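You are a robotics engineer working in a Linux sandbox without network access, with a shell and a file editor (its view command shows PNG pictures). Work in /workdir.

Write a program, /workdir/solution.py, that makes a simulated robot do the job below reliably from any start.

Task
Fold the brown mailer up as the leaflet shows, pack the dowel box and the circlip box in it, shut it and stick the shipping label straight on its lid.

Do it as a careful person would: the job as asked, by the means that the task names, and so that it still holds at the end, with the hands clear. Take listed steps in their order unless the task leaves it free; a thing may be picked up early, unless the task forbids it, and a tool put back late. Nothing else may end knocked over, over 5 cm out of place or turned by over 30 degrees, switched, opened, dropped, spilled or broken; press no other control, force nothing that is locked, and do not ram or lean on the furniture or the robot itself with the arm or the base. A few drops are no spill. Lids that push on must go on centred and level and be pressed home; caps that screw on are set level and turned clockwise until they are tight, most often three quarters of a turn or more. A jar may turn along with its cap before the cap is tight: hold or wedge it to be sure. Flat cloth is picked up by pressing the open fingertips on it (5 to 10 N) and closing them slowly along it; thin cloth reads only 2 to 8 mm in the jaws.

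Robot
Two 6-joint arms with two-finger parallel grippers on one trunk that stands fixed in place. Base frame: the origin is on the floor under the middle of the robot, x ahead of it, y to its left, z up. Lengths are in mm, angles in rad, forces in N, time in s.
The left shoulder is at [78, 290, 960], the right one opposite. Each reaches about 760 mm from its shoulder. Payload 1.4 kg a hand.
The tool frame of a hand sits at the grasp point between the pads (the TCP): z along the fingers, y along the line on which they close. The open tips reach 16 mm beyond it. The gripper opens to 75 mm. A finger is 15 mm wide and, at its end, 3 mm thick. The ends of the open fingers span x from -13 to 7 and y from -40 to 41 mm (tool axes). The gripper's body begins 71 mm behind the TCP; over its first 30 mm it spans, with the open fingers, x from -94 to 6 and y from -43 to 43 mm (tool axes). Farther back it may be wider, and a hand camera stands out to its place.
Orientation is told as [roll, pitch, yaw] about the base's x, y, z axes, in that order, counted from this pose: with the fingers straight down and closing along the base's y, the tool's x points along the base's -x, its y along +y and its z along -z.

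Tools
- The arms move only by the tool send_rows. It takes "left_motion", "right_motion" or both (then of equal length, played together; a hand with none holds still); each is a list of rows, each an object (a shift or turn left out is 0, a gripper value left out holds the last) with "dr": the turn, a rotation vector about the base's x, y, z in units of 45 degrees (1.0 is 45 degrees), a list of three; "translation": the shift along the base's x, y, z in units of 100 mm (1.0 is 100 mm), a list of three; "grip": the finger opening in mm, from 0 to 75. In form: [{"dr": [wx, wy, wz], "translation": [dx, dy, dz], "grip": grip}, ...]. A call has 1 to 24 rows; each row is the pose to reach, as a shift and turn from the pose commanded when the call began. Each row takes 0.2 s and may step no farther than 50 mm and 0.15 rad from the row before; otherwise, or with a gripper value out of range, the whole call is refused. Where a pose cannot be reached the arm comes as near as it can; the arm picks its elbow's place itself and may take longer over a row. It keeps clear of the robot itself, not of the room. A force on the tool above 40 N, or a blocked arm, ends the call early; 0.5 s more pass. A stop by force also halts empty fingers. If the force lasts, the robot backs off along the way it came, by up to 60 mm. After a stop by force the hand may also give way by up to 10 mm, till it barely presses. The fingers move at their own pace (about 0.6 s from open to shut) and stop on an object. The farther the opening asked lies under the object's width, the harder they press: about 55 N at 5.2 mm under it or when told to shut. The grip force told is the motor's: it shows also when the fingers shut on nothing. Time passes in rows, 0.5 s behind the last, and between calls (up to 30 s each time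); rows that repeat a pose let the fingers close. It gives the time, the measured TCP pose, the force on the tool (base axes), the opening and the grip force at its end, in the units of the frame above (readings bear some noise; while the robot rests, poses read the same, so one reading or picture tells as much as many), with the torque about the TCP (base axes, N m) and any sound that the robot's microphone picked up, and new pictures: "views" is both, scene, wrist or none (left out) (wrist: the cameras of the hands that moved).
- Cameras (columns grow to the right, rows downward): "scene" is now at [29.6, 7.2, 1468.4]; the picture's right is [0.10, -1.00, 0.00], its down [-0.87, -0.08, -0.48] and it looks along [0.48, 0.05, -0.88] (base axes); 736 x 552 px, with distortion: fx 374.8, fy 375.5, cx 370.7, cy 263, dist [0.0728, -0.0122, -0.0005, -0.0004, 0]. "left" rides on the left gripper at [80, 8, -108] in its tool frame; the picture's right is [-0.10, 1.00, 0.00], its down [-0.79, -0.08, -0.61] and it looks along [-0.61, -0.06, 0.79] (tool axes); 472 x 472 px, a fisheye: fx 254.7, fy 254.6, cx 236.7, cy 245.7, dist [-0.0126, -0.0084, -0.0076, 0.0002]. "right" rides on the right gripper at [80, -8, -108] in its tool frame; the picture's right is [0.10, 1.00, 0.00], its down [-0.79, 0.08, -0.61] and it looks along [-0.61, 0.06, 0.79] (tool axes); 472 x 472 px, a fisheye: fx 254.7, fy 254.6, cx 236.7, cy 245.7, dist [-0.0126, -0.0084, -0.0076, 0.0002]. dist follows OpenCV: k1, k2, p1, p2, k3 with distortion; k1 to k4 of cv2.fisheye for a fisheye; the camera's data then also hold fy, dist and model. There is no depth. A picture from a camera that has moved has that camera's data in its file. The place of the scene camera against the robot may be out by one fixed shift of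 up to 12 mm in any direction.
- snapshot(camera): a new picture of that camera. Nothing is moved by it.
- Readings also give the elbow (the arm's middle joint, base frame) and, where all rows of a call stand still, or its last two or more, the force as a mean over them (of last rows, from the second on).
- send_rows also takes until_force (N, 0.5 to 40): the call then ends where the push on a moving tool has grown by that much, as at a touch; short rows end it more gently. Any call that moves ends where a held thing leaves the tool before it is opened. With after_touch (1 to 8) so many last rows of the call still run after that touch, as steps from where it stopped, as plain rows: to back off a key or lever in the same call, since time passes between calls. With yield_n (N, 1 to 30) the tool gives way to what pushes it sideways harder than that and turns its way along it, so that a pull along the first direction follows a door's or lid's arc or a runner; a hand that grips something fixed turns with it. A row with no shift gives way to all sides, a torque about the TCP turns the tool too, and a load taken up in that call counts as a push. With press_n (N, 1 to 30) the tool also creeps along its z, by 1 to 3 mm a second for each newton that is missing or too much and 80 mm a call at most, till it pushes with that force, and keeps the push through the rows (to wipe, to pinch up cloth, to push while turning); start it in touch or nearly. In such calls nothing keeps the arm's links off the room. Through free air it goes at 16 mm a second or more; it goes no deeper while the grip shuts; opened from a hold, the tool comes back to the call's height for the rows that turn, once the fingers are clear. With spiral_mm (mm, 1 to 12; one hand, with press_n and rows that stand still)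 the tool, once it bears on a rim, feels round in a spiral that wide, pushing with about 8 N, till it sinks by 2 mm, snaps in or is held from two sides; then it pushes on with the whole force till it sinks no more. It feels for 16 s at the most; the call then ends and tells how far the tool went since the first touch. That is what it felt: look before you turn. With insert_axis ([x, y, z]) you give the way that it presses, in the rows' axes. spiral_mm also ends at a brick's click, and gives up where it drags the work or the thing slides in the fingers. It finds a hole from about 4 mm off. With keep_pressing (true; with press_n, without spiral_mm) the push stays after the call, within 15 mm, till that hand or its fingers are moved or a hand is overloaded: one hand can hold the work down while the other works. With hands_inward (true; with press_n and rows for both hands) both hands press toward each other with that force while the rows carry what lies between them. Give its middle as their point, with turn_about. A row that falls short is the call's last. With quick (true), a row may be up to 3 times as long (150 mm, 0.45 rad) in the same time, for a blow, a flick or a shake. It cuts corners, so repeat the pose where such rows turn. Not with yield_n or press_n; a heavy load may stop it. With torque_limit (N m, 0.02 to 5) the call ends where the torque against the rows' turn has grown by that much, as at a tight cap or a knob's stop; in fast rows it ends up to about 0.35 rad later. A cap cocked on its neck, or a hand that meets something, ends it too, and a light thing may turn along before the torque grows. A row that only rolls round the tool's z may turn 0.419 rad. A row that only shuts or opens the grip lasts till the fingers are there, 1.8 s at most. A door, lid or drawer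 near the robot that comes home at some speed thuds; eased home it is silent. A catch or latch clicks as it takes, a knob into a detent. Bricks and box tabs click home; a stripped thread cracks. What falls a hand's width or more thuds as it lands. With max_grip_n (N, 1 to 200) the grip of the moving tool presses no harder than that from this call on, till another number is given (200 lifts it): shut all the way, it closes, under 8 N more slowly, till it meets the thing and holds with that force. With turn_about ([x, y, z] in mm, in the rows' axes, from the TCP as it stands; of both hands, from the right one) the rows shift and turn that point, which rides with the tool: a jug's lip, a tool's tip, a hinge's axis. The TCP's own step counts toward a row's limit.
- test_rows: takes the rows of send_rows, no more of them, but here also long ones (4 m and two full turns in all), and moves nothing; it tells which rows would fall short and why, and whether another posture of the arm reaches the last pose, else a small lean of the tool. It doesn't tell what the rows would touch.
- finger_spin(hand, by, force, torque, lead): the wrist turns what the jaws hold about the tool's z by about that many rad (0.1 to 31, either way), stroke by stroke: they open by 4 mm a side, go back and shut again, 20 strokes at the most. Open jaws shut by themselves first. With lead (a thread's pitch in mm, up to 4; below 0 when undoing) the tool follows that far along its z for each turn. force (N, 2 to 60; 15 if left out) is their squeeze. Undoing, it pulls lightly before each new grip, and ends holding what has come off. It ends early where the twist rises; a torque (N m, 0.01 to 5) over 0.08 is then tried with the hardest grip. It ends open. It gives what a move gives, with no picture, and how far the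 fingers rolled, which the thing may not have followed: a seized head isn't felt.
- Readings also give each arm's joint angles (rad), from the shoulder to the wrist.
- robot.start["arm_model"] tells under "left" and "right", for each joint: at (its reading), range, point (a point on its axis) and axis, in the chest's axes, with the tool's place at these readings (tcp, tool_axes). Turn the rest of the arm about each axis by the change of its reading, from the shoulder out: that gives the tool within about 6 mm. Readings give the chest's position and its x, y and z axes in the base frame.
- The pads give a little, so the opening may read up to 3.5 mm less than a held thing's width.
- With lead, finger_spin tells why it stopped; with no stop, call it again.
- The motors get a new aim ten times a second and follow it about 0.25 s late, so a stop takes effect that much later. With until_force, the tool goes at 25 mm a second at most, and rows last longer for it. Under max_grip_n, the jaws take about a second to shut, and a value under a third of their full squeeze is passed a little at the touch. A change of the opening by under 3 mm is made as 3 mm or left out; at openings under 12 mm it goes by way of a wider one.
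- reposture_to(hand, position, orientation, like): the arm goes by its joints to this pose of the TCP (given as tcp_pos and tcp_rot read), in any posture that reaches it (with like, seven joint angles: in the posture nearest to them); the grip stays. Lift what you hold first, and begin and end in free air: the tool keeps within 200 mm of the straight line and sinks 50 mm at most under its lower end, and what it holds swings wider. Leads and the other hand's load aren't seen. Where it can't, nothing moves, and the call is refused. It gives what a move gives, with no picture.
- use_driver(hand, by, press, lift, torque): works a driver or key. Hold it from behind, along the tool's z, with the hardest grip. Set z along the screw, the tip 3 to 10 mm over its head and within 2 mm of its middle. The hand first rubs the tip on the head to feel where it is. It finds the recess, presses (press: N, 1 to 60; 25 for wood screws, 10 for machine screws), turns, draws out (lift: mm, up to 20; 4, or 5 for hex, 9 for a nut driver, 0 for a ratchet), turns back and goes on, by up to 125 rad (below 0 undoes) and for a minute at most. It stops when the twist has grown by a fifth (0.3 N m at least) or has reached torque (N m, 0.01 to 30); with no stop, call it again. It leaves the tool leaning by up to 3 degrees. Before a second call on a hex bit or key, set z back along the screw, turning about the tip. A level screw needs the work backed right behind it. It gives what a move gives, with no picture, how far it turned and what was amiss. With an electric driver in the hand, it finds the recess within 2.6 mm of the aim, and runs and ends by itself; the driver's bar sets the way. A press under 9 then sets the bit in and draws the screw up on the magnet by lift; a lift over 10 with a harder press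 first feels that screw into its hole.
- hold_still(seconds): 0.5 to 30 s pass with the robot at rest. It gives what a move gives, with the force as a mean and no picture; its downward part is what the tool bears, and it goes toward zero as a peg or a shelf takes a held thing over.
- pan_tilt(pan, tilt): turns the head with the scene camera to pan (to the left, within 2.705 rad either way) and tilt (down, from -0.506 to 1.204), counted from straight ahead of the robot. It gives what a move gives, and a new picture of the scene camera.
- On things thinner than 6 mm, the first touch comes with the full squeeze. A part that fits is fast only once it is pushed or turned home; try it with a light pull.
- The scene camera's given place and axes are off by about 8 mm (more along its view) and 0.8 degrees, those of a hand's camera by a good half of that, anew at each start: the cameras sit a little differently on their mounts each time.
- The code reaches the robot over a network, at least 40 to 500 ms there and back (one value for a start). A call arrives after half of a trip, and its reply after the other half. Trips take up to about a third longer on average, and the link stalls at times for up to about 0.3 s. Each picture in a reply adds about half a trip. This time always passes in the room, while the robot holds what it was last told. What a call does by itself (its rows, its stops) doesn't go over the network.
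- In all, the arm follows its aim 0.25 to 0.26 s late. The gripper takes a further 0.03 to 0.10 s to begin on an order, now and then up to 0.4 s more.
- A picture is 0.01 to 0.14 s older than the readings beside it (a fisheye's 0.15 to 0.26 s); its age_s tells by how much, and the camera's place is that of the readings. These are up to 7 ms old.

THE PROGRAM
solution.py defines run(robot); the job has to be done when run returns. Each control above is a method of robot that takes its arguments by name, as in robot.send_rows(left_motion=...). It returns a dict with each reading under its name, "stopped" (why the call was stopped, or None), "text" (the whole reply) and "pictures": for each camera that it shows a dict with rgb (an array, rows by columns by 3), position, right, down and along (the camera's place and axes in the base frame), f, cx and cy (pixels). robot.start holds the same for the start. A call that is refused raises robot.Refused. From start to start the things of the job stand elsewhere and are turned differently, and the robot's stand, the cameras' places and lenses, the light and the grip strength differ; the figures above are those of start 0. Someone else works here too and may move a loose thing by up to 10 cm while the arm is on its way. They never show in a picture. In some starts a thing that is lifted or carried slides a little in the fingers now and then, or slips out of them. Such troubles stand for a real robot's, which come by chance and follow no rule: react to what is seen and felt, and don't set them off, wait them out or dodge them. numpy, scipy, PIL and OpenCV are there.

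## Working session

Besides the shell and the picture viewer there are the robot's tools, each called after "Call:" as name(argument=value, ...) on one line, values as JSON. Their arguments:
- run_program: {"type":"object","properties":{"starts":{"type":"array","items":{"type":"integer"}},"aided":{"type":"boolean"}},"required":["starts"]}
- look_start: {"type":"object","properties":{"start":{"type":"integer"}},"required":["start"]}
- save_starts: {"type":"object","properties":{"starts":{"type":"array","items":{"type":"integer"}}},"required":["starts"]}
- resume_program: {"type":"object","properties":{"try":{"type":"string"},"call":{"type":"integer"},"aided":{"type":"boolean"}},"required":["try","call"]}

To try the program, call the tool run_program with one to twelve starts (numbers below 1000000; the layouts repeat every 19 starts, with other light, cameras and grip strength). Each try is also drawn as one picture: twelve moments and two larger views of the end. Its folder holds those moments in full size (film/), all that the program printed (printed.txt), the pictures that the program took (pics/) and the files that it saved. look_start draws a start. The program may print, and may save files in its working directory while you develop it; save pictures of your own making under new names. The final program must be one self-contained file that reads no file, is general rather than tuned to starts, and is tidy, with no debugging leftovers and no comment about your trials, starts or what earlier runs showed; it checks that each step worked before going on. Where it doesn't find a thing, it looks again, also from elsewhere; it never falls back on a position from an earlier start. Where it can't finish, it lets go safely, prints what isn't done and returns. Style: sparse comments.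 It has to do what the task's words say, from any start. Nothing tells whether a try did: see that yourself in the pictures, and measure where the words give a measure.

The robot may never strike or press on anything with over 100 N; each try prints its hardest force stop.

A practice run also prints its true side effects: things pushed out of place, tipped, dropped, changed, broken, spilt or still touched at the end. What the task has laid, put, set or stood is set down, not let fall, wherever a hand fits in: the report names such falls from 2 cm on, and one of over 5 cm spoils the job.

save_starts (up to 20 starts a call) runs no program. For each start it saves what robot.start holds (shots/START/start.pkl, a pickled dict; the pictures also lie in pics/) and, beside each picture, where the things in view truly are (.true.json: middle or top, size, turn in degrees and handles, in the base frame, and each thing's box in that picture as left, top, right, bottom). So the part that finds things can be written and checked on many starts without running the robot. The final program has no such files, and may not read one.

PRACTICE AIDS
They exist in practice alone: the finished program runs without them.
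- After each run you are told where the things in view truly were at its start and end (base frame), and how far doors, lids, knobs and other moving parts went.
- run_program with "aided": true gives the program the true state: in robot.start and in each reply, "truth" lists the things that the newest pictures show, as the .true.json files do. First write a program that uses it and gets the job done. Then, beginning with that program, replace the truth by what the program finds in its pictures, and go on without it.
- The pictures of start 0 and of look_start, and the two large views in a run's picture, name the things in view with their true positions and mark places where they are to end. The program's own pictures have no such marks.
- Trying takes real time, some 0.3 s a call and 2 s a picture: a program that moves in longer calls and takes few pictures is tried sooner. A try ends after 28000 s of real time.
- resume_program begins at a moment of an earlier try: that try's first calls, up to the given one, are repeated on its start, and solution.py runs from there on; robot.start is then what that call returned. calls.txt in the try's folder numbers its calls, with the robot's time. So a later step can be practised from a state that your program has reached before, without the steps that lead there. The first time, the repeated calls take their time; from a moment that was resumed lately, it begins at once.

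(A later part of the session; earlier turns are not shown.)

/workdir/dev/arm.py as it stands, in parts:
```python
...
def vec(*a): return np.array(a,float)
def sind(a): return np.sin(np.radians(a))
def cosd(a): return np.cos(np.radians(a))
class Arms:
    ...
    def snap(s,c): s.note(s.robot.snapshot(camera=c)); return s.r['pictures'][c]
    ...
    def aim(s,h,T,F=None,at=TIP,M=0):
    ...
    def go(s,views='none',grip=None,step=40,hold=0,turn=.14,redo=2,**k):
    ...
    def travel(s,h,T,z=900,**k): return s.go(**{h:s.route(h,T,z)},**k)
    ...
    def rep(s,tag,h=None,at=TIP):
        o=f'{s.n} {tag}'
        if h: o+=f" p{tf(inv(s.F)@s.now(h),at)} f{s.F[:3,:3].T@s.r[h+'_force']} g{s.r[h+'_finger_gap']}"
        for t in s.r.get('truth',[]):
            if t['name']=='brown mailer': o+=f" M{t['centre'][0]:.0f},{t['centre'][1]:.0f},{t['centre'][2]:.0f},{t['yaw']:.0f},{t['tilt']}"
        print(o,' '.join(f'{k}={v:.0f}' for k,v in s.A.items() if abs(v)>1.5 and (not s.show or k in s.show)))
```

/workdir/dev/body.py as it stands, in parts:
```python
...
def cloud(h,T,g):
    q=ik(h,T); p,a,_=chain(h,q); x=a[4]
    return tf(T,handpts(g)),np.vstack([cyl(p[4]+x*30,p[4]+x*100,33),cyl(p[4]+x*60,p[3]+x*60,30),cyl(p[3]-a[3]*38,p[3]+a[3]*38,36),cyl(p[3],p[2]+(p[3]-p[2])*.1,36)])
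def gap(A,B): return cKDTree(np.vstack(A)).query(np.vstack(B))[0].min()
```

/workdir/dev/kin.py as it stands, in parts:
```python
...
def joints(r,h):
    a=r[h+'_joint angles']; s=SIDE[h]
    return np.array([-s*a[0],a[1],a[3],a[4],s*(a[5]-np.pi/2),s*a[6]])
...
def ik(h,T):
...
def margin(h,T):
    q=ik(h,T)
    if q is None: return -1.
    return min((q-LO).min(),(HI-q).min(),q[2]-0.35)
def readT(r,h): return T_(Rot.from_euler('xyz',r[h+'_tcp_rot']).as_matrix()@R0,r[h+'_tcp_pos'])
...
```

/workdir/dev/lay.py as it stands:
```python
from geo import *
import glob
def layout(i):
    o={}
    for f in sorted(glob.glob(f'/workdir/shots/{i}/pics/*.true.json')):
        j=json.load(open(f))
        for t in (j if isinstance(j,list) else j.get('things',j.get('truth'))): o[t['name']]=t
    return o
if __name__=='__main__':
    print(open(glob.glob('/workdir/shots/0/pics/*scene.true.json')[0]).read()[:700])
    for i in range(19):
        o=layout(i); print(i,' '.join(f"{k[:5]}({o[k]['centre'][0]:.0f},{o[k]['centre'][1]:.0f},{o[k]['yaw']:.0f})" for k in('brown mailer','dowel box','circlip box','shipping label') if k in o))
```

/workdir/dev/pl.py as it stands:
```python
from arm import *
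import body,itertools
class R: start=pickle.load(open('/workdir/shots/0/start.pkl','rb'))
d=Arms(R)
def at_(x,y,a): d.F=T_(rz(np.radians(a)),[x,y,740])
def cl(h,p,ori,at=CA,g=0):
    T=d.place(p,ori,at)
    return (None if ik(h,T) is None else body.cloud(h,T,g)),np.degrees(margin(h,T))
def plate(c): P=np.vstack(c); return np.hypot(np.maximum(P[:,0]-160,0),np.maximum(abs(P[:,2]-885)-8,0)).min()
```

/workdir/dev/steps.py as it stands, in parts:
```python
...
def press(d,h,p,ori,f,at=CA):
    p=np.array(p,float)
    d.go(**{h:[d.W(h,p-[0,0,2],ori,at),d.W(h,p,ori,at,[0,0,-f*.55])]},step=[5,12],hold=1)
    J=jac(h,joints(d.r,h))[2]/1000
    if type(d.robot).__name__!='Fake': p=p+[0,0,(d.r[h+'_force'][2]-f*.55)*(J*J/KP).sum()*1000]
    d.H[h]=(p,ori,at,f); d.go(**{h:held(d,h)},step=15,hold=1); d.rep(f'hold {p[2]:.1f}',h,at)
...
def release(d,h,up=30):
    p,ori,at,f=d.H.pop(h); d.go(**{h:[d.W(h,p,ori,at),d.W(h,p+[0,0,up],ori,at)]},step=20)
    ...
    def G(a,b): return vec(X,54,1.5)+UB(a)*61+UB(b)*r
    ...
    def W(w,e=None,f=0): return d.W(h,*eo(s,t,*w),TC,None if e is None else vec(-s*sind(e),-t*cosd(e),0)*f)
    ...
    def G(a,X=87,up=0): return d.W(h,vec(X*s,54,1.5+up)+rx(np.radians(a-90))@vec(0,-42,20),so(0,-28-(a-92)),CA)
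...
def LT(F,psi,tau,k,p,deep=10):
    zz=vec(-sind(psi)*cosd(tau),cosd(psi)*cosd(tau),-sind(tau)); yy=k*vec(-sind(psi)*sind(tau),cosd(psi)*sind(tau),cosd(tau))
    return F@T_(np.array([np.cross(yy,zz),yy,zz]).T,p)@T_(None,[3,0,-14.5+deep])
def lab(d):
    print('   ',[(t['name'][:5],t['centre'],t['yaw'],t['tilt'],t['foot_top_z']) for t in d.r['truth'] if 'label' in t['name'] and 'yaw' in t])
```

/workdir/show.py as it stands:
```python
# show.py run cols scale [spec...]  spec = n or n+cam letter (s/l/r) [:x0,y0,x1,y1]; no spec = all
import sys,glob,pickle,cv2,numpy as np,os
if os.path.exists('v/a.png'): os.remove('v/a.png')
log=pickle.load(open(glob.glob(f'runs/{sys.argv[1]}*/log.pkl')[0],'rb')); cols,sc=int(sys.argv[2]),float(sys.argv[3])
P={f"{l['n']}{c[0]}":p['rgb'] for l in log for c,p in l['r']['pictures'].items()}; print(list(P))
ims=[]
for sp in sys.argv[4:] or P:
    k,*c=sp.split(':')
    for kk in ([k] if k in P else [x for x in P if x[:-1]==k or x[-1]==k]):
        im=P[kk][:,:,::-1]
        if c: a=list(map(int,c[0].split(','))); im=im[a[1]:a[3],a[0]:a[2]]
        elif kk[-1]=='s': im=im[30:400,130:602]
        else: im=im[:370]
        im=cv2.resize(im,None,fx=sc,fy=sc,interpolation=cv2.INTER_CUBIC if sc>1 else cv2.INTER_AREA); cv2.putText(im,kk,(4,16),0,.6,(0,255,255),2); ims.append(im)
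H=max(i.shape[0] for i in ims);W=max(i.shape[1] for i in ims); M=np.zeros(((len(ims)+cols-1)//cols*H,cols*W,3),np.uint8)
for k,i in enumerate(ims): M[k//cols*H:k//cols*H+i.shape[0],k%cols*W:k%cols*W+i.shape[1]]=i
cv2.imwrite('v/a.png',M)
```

```bash
cd /workdir && python show.py 084 3 1.2; python - <<'E'
import pickle,sys
sys.path.insert(0,'dev')
from arm import *
log=pickle.load(open('runs/084_start0/log.pkl','rb'))
for l in log:
    r=l['r']; print(l['n'],l['cmd']['left'][:3,3],readT(r,'left')[:3,3],np.degrees(ik('left',l['cmd']['left'])-joints(r,'left')))
E
cat runs/084_start0/calls.txt | tail -12 | cut -c1-200
```

```text
['202l', '204l', '205s', '205l', '206s', '206l']
202 [476.9 318.  811.1] [477.2 318.6 817. ] [-0.   1.9  0.2 -2.2 -0.3 -0.4]
204 [453.1 304.  836.2] [456.6 305.8 840.7] [-0.5  1.5  0.9 -2.5  0.4 -0.1]
205 [423.4 286.3 871.6] [426.5 286.5 875. ] [-0.5  1.   0.9 -2.   0.6 -0.3]
206 [490.6 298.6 947.4] [488.9 300.2 950.4] [-0.1  0.8  0.5 -1.8  0.  -0.5]
197 473.3 s send_rows
198 473.6 s snapshot
199 477.2 s send_rows
200 477.5 s snapshot
201 479.2 s send_rows
202 485.1 s send_rows
203 486.1 s send_rows
204 488.2 s send_rows
205 490.4 s send_rows
206 493.1 s send_rows
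207 495.2 s send_rows
208 497.3 s send_rows
```

View /workdir/v/a.png

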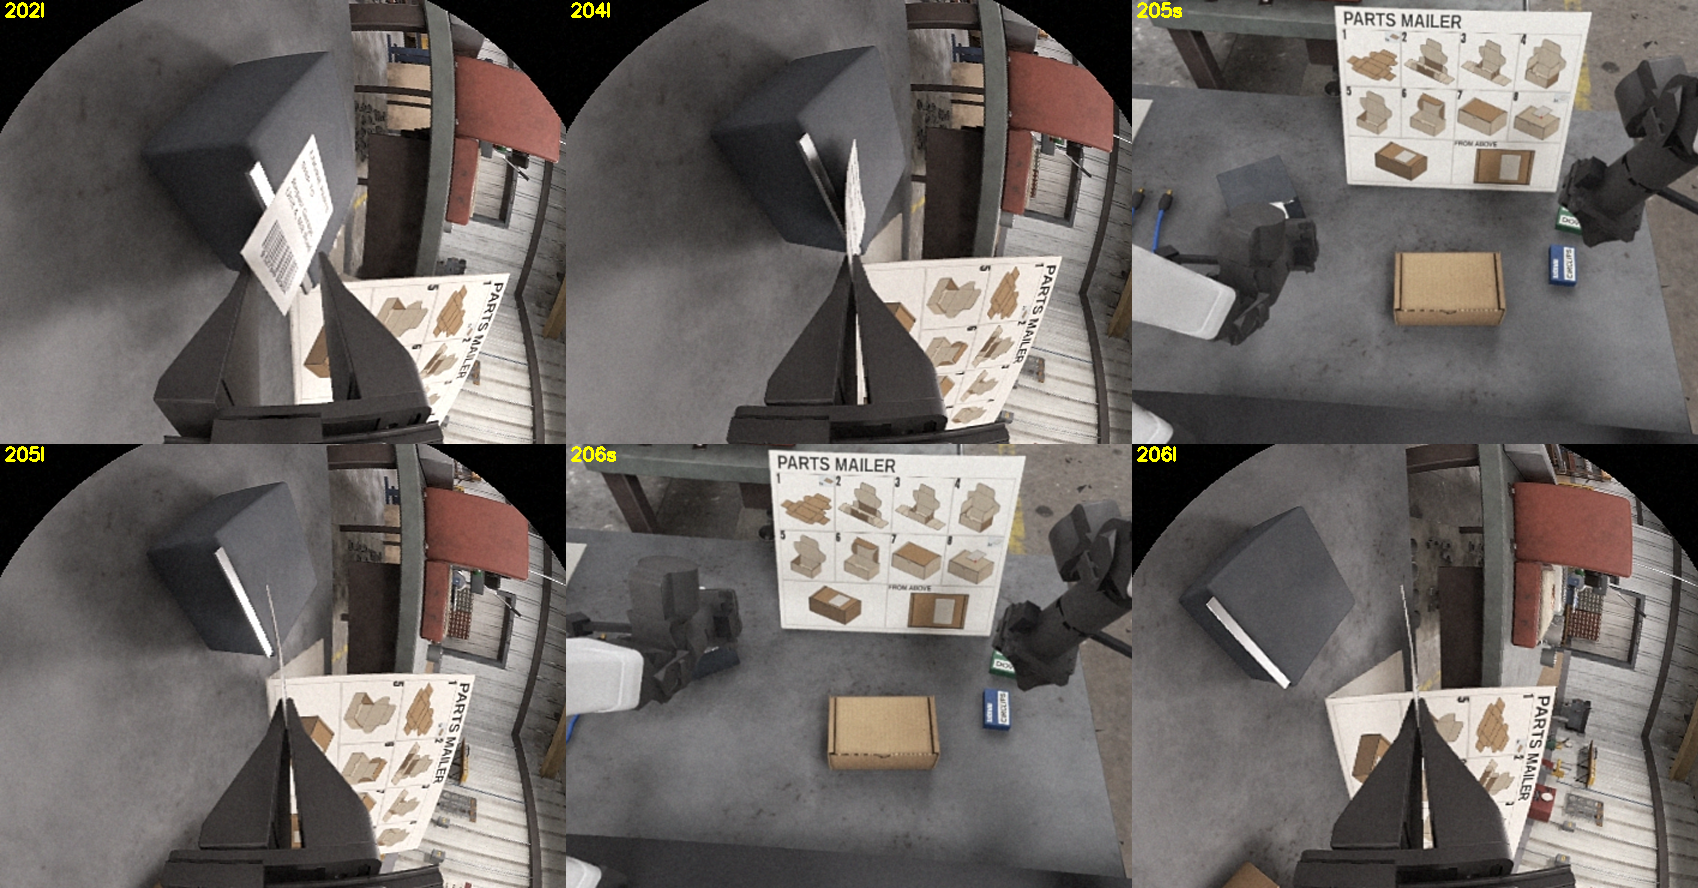

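```bash
cd /workdir && cat > /tmp/t.py <<'E'
import sys; sys.path.insert(0,'/workdir/dev')
from pl import *
from steps import LT
for M in((388,-11,-86),(388,0,-110),(430,0,-90),(400,30,-130),(400,-40,-110)):
    at_(*M); P=d.F@T_(None,[22,0,65]); print(M)
    for psi in(-25,0,25):
        o=f'  {psi}'
        for tau in(5,10,15,20,25,30):
            T=LT(P,psi,tau,1,(0,-27,6),0); m=np.degrees(margin('left',T))
            if m<-50: o+=' --'; continue
            c=body.cloud('left',T,0); o+=f' | {tau}: m{m:.0f} pl{plate(c):.0f} z{np.vstack(c)[:,2].min()-740:.0f}'
        print(o)
at_(388,-11,-86); P=d.F@T_(None,[22,0,65]); c=body.cloud('left',LT(P,-25,25,1,(0,-27,6),0),0)
for Y in(10,25):
  for o in((90,-20,0),(90,-35,0),(110,-20,0),(90,-20,15),(90,-20,-15),(60,-30,0),(0,0,20)):
    r,m=cl('right',(22,Y,65),o); print(Y,o,round(m),round(body.gap(c,r)) if r else None)
E
python /tmp/t.py
```

```text
(388, -11, -86)
  -25 | 5: m-7 pl0 z35 | 10: m5 pl0 z43 | 15: m16 pl0 z51 | 20: m28 pl0 z59 | 25: m39 pl0 z67 | 30: m44 pl1 z67
  0 | 5: m13 pl0 z35 | 10: m15 pl0 z43 | 15: m19 pl0 z51 | 20: m23 pl4 z59 | 25: m27 pl4 z67 | 30: m32 pl9 z67
  25 -- -- | 15: m0 pl30 z41 | 20: m11 pl31 z59 | 25: m17 pl31 z67 | 30: m22 pl30 z67
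(388, 0, -110)
  -25 | 5: m-29 pl0 z35 | 10: m-19 pl0 z43 | 15: m-9 pl0 z51 | 20: m3 pl0 z59 | 25: m15 pl0 z67 | 30: m25 pl10 z67
  0 | 5: m-12 pl0 z35 | 10: m0 pl0 z43 | 15: m12 pl0 z51 | 20: m24 pl0 z59 | 25: m36 pl0 z67 | 30: m39 pl0 z67
  25 | 5: m12 pl0 z35 | 10: m14 pl0 z43 | 15: m18 pl0 z51 | 20: m22 pl0 z59 | 25: m27 pl0 z67 | 30: m32 pl3 z67
(430, 0, -90)
  -25 | 5: m-9 pl0 z35 | 10: m0 pl0 z43 | 15: m11 pl0 z51 | 20: m22 pl0 z59 | 25: m33 pl1 z67 | 30: m43 pl21 z67
  0 | 5: m13 pl0 z35 | 10: m24 pl0 z43 | 15: m27 pl0 z51 | 20: m30 pl4 z59 | 25: m34 pl22 z67 | 30: m38 pl42 z67
  25 | 5: m3 pl52 z35 | 10: m8 pl53 z43 | 15: m13 pl58 z51 | 20: m18 pl67 z59 | 25: m23 pl70 z67 | 30: m28 pl72 z67
(400, 30, -130)
  -25 | 5: m-35 pl8 z35 | 10: m-25 pl0 z43 | 15: m-13 pl0 z51 | 20: m-0 pl0 z59 | 25: m13 pl5 z67 | 30: m12 pl23 z67
  0 | 5: m-35 pl0 z35 | 10: m-26 pl0 z43 | 15: m-15 pl0 z51 | 20: m-2 pl0 z59 | 25: m10 pl0 z67 | 30: m20 pl10 z67
  25 | 5: m-16 pl0 z35 | 10: m-4 pl0 z43 | 15: m9 pl0 z51 | 20: m21 pl0 z59 | 25: m32 pl0 z67 | 30: m34 pl3 z67
(400, -40, -110)
  -25 | 5: m-18 pl0 z35 | 10: m-9 pl0 z43 | 15: m1 pl0 z51 | 20: m12 pl0 z59 | 25: m23 pl0 z67 | 30: m34 pl10 z67
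  0 | 5: m-2 pl0 z35 | 10: m9 pl0 z43 | 15: m21 pl0 z51 | 20: m32 pl0 z59 | 25: m44 pl0 z67 | 30: m49 pl5 z67
  25 | 5: m12 pl0 z35 | 10: m14 pl0 z43 | 15: m18 pl0 z51 | 20: m22 pl5 z59 | 25: m27 pl9 z67 | 30: m32 pl15 z67
10 (90, -20, 0) 47 24
10 (90, -35, 0) 57 25
10 (110, -20, 0) 38 21
10 (90, -20, 15) 22 26
10 (90, -20, -15) 67 20
10 (60, -30, 0) 67 23
10 (0, 0, 20) 43 30
25 (90, -20, 0) 45 39
25 (90, -35, 0) 57 39
25 (110, -20, 0) 36 35
25 (90, -20, 15) 19 41
25 (90, -20, -15) 67 33
25 (60, -30, 0) 70 36
25 (0, 0, 20) 41 45
```

```bash
cd /workdir && cat > /tmp/t.py <<'E'
import sys; sys.path.insert(0,'/workdir/dev')
from pl import *
from steps import LT
for M in((388,-11,-86),(400,20,-97),(440,20,-97),(470,20,-97)):
    at_(*M); P=d.F@T_(None,[22,0,65]); print(M)
    for psi in(-25,0,25):
        o=f'  {psi}'
        for tau in(15,20,25,30,35,40,45,50):
            T=LT(P,psi,tau,1,(0,-27,6),0); m=np.degrees(margin('left',T))
            if m<-50: o+=' --'; continue
            c=body.cloud('left',T,0); o+=f' | {tau}: m{m:.0f} p{plate(c):.0f}'
        print(o)
at_(388,-11,-86); P=d.F@T_(None,[22,0,65]); c=body.cloud('left',LT(P,-25,42,1,(0,-27,6),0),0)
for Y in(10,25):
  for o in((90,-20,0),(90,-35,0),(90,-35,15),(90,-45,15),(110,-35,10),(120,-35,0),(60,-30,20)):
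    r,m=cl('right',(22,Y,65),o); print(Y,o,round(m),round(body.gap(c,r)) if r else None)
E
python /tmp/t.py
```

```text
(388, -11, -86)
  -25 | 15: m16 p0 | 20: m28 p0 | 25: m39 p0 | 30: m44 p1 | 35: m47 p17 | 40: m50 p35 | 45: m54 p51 | 50: m58 p67
  0 | 15: m19 p0 | 20: m23 p4 | 25: m27 p4 | 30: m32 p9 | 35: m37 p22 | 40: m42 p40 | 45: m47 p58 | 50: m51 p75
  25 | 15: m0 p30 | 20: m11 p31 | 25: m17 p31 | 30: m22 p30 | 35: m25 p34 | 40: m27 p40 | 45: m28 p47 | 50: m28 p57
(400, 20, -97)
  -25 | 15: m-2 p0 | 20: m10 p0 | 25: m22 p0 | 30: m30 p13 | 35: m33 p28 | 40: m36 p45 | 45: m40 p61 | 50: m44 p77
  0 | 15: m27 p0 | 20: m34 p0 | 25: m37 p5 | 30: m41 p10 | 35: m45 p23 | 40: m49 p40 | 45: m53 p58 | 50: m57 p76
  25 | 15: m13 p10 | 20: m18 p24 | 25: m23 p27 | 30: m29 p34 | 35: m34 p44 | 40: m39 p56 | 45: m44 p64 | 50: m49 p74
(440, 20, -97)
  -25 | 15: m2 p0 | 20: m13 p0 | 25: m24 p4 | 30: m36 p23 | 35: m38 p43 | 40: m40 p63 | 45: m41 p83 | 50: m42 p102
  0 | 15: m26 p0 | 20: m38 p0 | 25: m41 p15 | 30: m45 p35 | 35: m48 p55 | 40: m52 p73 | 45: m56 p89 | 50: m60 p107
  25 | 15: m15 p35 | 20: m20 p48 | 25: m25 p62 | 30: m30 p74 | 35: m35 p83 | 40: m40 p96 | 45: m45 p104 | 50: m50 p113
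(470, 20, -97)
  -25 | 15: m6 p11 | 20: m16 p17 | 25: m27 p28 | 30: m36 p44 | 35: m37 p62 | 40: m38 p81 | 45: m38 p101 | 50: m39 p121
  0 | 15: m26 p14 | 20: m38 p22 | 25: m45 p36 | 30: m48 p53 | 35: m51 p72 | 40: m54 p92 | 45: m58 p111 | 50: m61 p130
  25 | 15: m17 p55 | 20: m22 p68 | 25: m26 p82 | 30: m31 p97 | 35: m36 p112 | 40: m41 p124 | 45: m46 p134 | 50: m51 p143
10 (90, -20, 0) 47 21
10 (90, -35, 0) 57 24
10 (90, -35, 15) 32 25
10 (90, -45, 15) 37 25
10 (110, -35, 10) 21 22
10 (120, -35, 0) 23 19
10 (60, -30, 20) 51 27
25 (90, -20, 0) 45 36
25 (90, -35, 0) 57 39
25 (90, -35, 15) 29 40
25 (90, -45, 15) 34 40
25 (110, -35, 10) 17 36
25 (120, -35, 0) 22 34
25 (60, -30, 20) 48 41
```

```bash
cd /workdir && cat > solution.py <<'E'
import sys; sys.path.insert(0,'/workdir/dev')
from steps import *
@wrap
def run(d):
    d.F=T_(rz(np.radians(-86)),[388,-11,740]); h='left'; d.show=['lid']
    psi,tau,k=-25,38,1; u=vec(-sind(psi),cosd(psi),0); S=70
    P=d.F@T_(None,[22,0,63]); G=lambda p:d.aim(h,LT(P,psi,tau,k,p,0)); A=lambda a:vec(-2,-22,0)+u*S*(1-cosd(a))+[0,0,S*sind(a)]
    d.travel(h,G(A(43)+[0,0,25]),z=900); 
    d.travel('right',d.W('right',(120,25,100),(90,-30,0),CA),grip=0,views='wrist'); d.rep('over',h); lab(d)
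    d.go(left=[G(A(43)),G(A(35))],step=6,hold=1); d.rep('touch',h); lab(d); d.snap('right')
    d.go(left=[G(A(a)) for a in(25,15,5)],step=6,hold=1); d.rep('down',h); lab(d); d.snap('right')
    o=(90,-30,0); d.go(right=[d.W('right',(22,25,80),o,CA),d.W('right',(22,25,68),o,CA)],step=25); press(d,'right',(22,25,63),o,8); lab(d); d.snap('right')
    d.go(left=[G(A(5))],grip=8,hold=3); d.rep('open',h); lab(d); d.snap('right')
    d.go(left=[G(A(5)-u*15+[0,0,2]),G(A(5)-u*45+[0,0,10])],step=5,hold=1); d.rep('out',h); lab(d); d.snap('right')
    d.go(left=[G(A(5)+[-120,-20,60])]); release(d,'right',40); d.snap('scene'); d.snap('right'); lab(d)
E
python dev/dry.py 084 206
```

```text
restored 0.0 206 /workdir/runs/084_start0/cmd.pkl
DRY call 207: hands gap 16 body height 154 plate 89
DRY call 208: hands gap 16 body height 153 plate 99
    []
DRY call 209: hands gap 17 body height 122 plate 63
    []
    []
DRY call 213: hands gap 7 body height 121 plate 99
DRY call 214: hands gap 6 body height 116 plate 99
DRY call 215: hands gap 6 body height 116 plate 99
    []
    []
DRY call 219: hands gap 35 body height 88 plate 10
    []
    []
real 5
dry ok 224 calls 21 s
```

```bash
cd /workdir && sed -i 's/\[-120,-20,60\]/[-120,-10,90]/' solution.py && python dev/dry.py 084 206 | grep -v '\[\]'
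```

```text
restored 0.0 206 /workdir/runs/084_start0/cmd.pkl
DRY call 207: hands gap 16 body height 154 plate 89
DRY call 208: hands gap 16 body height 153 plate 99
DRY call 209: hands gap 17 body height 122 plate 63
DRY call 213: hands gap 7 body height 121 plate 99
DRY call 214: hands gap 6 body height 116 plate 99
DRY call 215: hands gap 6 body height 116 plate 99
DRY call 219: hands gap 35 body height 88 plate 10
real 5
dry ok 224 calls 21 s
```

Call:
resume_program(try="084_start0", call=208, aided=true)

```text
start 0: the program ran to its end; ended at 526 s after 18 calls; force stops 0; side effects: none; picture: runs/085_start0/film.png
truly, at the start (base frame, mm): brown mailer middle [323.0, 43.0, 741.0], turned -91.0 degrees; dowel box middle [564.0, -256.0, 748.0], turned -102.0 degrees; brown mailer inside top [327.0, 42.0, 743.0], turned -91.0 degrees; circlip box middle [464.0, -216.0, 749.0], turned -3.0 degrees; shipping label middle [511.0, 326.0, 815.0], turned -60.0 degrees; brown mailer left outer wall middle [325.0, 162.0, 741.0], turned to -0.0 degrees (shut 90.0, open 0.0); brown mailer left wall top middle [326.0, 195.0, 741.0], turned to 0.0 degrees (shut 90.0, open 0.0); brown mailer left front ear middle [242.0, 153.0, 741.0], turned to -0.0 degrees (shut 90.0, open 0.0); brown mailer left inner wall middle [326.0, 229.0, 741.0], turned to 0.0 degrees (shut 90.0, open 0.0); brown mailer left back ear middle [408.0, 150.0, 741.0], turned to 0.0 degrees (shut 90.0, open 0.0); brown mailer front wall middle [239.0, 44.0, 741.0], turned to 0.0 degrees (shut 90.0, open 0.0); brown mailer back wall middle [408.0, 41.0, 741.0], turned to -0.0 degrees (shut 90.0, open 0.0); brown mailer left lid wing middle [493.0, 139.0, 741.0], turned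 to 0.0 degrees (shut 90.0, open 0.0); brown mailer lid middle [491.0, 40.0, 741.0], turned to -0.0 degrees (shut 90.0, open 0.0); brown mailer right front ear middle [238.0, -65.0, 741.0], turned to -0.0 degrees (shut 90.0, open 0.0); brown mailer right outer wall middle [321.0, -76.0, 741.0], turned to -0.0 degrees (shut 90.0, open 0.0)
truly, at the end (base frame, mm): dowel box middle [564.0, -256.0, 748.0], turned -102.0 degrees; circlip box middle [464.0, -216.0, 749.0], turned -3.0 degrees; shipping label middle [394.0, -29.0, 803.0], turned -88.0 degrees; brown mailer lid middle [388.0, -11.0, 800.0], turned to 91.4 degrees (shut 90.0, open 0.0); brown mailer right wall top middle [395.0, -96.0, 803.0], turned to 79.9 degrees (shut 90.0, open 0.0); brown mailer back wall middle [441.0, -7.0, 772.0], turned to 91.1 degrees (shut 90.0, open 0.0); brown mailer right lid wing middle [395.0, -82.0, 778.0], turned to 103.2 degrees (shut 90.0, open 0.0); brown mailer right inner wall middle [394.0, -92.0, 774.0], turned to 99.3 degrees (shut 90.0, open 0.0); brown mailer right outer wall middle [395.0, -99.0, 772.0], turned to 89.6 degrees (shut 90.0, open 0.0); brown mailer left wall top middle [381.0, 74.0, 803.0], turned to 80.1 degrees (shut 90.0, open 0.0); brown mailer front wall middle [334.0, -15.0, 772.0], turned to 89.3 degrees (shut 90.0, open 0.0); brown mailer left inner wall middle [381.0, 70.0, 774.0], turned to 99.2 degrees (shut 90.0, open 0.0); brown mailer left outer wall middle [381.0, 77.0, 772.0], turned to 89.6 degrees (shut 90.0, open 0.0); leaflet middle [729.0, -3.0, 873.0], turned -89.0 degrees; label feeder middle [549.0, 348.0, 777.0], turned -60.0 degrees
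truly, parts that move: brown mailer left outer wall turns from 90 (shut) to 0 (open) degrees: -0 at the start, -0 to 89.6 on the way, 89.6 at the end; brown mailer left wall top turns from 90 (shut) to 0 (open) degrees: 0 at the start, 0 to 80.1 on the way, 80.1 at the end; brown mailer left front ear turns from 90 (shut) to 0 (open) degrees: -0 at the start, -0 to -0 on the way, -0 at the end; brown mailer left inner wall turns from 90 (shut) to 0 (open) degrees: 0 at the start, 0 to 99.2 on the way, 99.2 at the end; brown mailer left back ear turns from 90 (shut) to 0 (open) degrees: 0 at the start, 0 to 0 on the way, 0 at the end; brown mailer front wall turns from 90 (shut) to 0 (open) degrees: 0 at the start, 0 to 89.3 on the way, 89.3 at the end; brown mailer back wall turns from 90 (shut) to 0 (open) degrees: -0 at the start, -0 to 91.2 on the way, 91.1 at the end; brown mailer left lid wing turns from 90 (shut) to 0 (open) degrees: 0 at the start, 0 to 0 on the way, 0 at the end
restored 0.0 206 /workdir/runs/084_start0/cmd.pkl
208 over p[ 25.5  -0.6 139.8] f[-1.3  0.7  0.9] g0.2 lid=91
    [('shipp', [409.0, -35.0, 862.0], -93.0, 43, [830.0, 894.0]), ('label', [549.0, 348.0, 777.0], -60.0, 0, [740.0, 815.0])]
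209 touch p[ 24.3  -6.1 108.4] f[ 0.1  0.2 -0.1] g0.2 lid=91
    [('shipp', [405.0, -35.0, 833.0], -93.0, 38, [804.0, 862.0]), ('label', [549.0, 348.0, 777.0], -60.0, 0, [740.0, 815.0])]
211 down p[ 18.5 -16.3  73.8] f[-0.4  0.4  0.7] g0.2 lid=91
    [('shipp', [399.0, -32.0, 815.0], -93.0, 14, [801.0, 828.0]), ('label', [549.0, 348.0, 777.0], -60.0, 0, [740.0, 815.0])]
215 hold 64.4 p[21.8 25.7 64.3] f[ 0.6 -1.6  9.1] g0.0 lid=91
    [('shipp', [399.0, -32.0, 815.0], -93.0, 13, [801.0, 828.0]), ('label', [549.0, 348.0, 777.0], -60.0, 0, [740.0, 815.0])]
217 open p[ 17.9 -17.2  73.3] f[0.  0.2 0.6] g8.4 lid=91
    [('shipp', [397.0, -29.0, 811.0], -88.0, 3, [801.0, 821.0]), ('label', [549.0, 348.0, 777.0], -60.0, 0, [740.0, 815.0])]
219 out p[ -0.2 -57.1  79.5] f[-0.1  1.  -0.3] g8.4 lid=91
    [('shipp', [394.0, -29.0, 803.0], -88.0, 3, [801.0, 806.0]), ('label', [549.0, 348.0, 777.0], -60.0, 0, [740.0, 815.0])]
    [('shipp', [394.0, -29.0, 803.0], -88.0, 3, [801.0, 806.0]), ('label', [549.0, 348.0, 777.0], -60.0, 0, [740.0, 815.0])]
real 81
```

```bash
cd /workdir && python show.py 085 4 0.9
```

```text
['208r', '210r', '212r', '216r', '218r', '220r', '223s', '224r']
```

View /workdir/v/a.png

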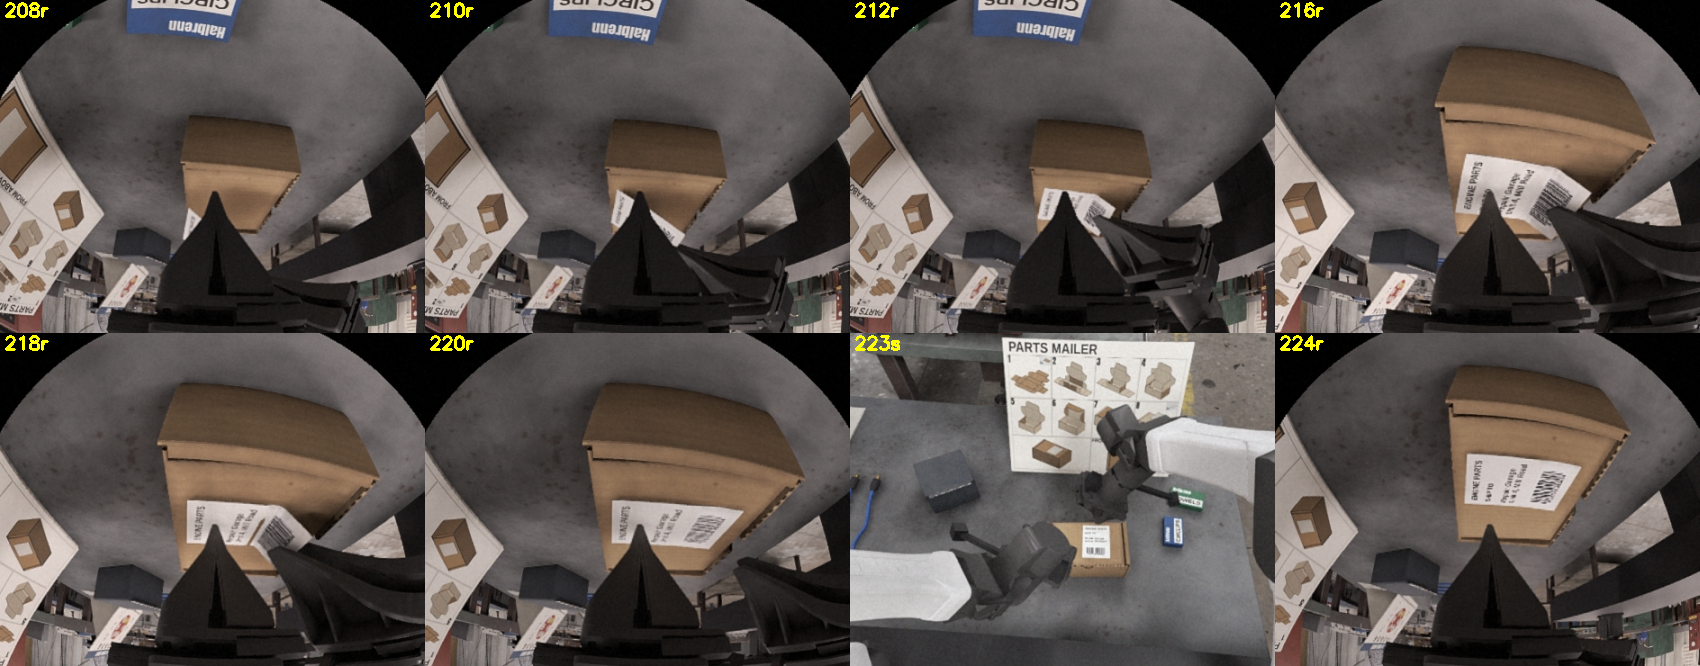

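```bash
cd /workdir
python - <<'E'
import pickle,glob,cv2,numpy as np
ims=[]
for i in(0,1,3,6,7,10):
    log=pickle.load(open(f'runs/082_start{i}/log.pkl','rb')); p=log[0]['r']['pictures']['scene']; ims.append(p['rgb'][30:470,60:680,::-1]); print(i,p['f'],p['position'],p['rgb'].shape)
cv2.imwrite('v/a.png',np.vstack([np.hstack(ims[:3]),np.hstack(ims[3:])]))
E
python - <<'E'
import sys; sys.path.insert(0,'/workdir/dev')
from lay import *
import pickle
for i in range(19):
    o=layout(i); s=pickle.load(open(f'/workdir/shots/{i}/start.pkl','rb')); p=s['pictures']
    print(i,[o[k]['size'] for k in('brown mailer','dowel box','circlip box','shipping label') if k in o]==[[176.0, 108.0, 3.0], [85.0, 50.0, 17.0], [75.0, 45.0, 18.0], [60.0, 80.0, 0.0]],round(p['scene']['f']),p['scene']['rgb'].shape[:2],round(p['left']['f']),p['left']['rgb'].shape[:2],[(k[:7],o[k]['centre'],o[k]['yaw']) for k in o if k in('leaflet','label feeder')])
E
```

```text
0 374.8 [  28.9    0.  1467.5] (552, 736, 3)
1 366.7 [  28.9    0.  1467.5] (552, 736, 3)
3 353.8 [  29.    -0.  1467.5] (552, 736, 3)
6 381.0 [  29.1   -0.  1467.6] (552, 736, 3)
7 314.6 [2.8800e+01 1.0000e-01 1.4674e+03] (552, 736, 3)
10 345.6 [2.8900e+01 1.0000e-01 1.4675e+03] (552, 736, 3)
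0 True 375 (552, 736) 255 (472, 472) []
1 True 367 (552, 736) 255 (472, 472) []
2 True 334 (552, 736) 255 (472, 472) []
3 True 354 (552, 736) 255 (472, 472) []
4 True 371 (552, 736) 255 (472, 472) []
5 True 298 (552, 736) 255 (472, 472) []
6 True 381 (552, 736) 255 (472, 472) []
7 True 315 (552, 736) 255 (472, 472) []
8 True 297 (552, 736) 255 (472, 472) []
9 True 298 (552, 736) 255 (472, 472) []
10 True 346 (552, 736) 255 (472, 472) []
11 True 304 (552, 736) 255 (472, 472) []
12 True 310 (552, 736) 255 (472, 472) []
13 True 288 (552, 736) 255 (472, 472) []
14 True 291 (552, 736) 255 (472, 472) []
15 True 292 (552, 736) 255 (472, 472) [('label f', [572.0, 252.0, 777.0], -91.0)]
16 True 351 (552, 736) 255 (472, 472) []
17 True 369 (552, 736) 255 (472, 472) []
18 True 309 (552, 736) 255 (472, 472) []
```

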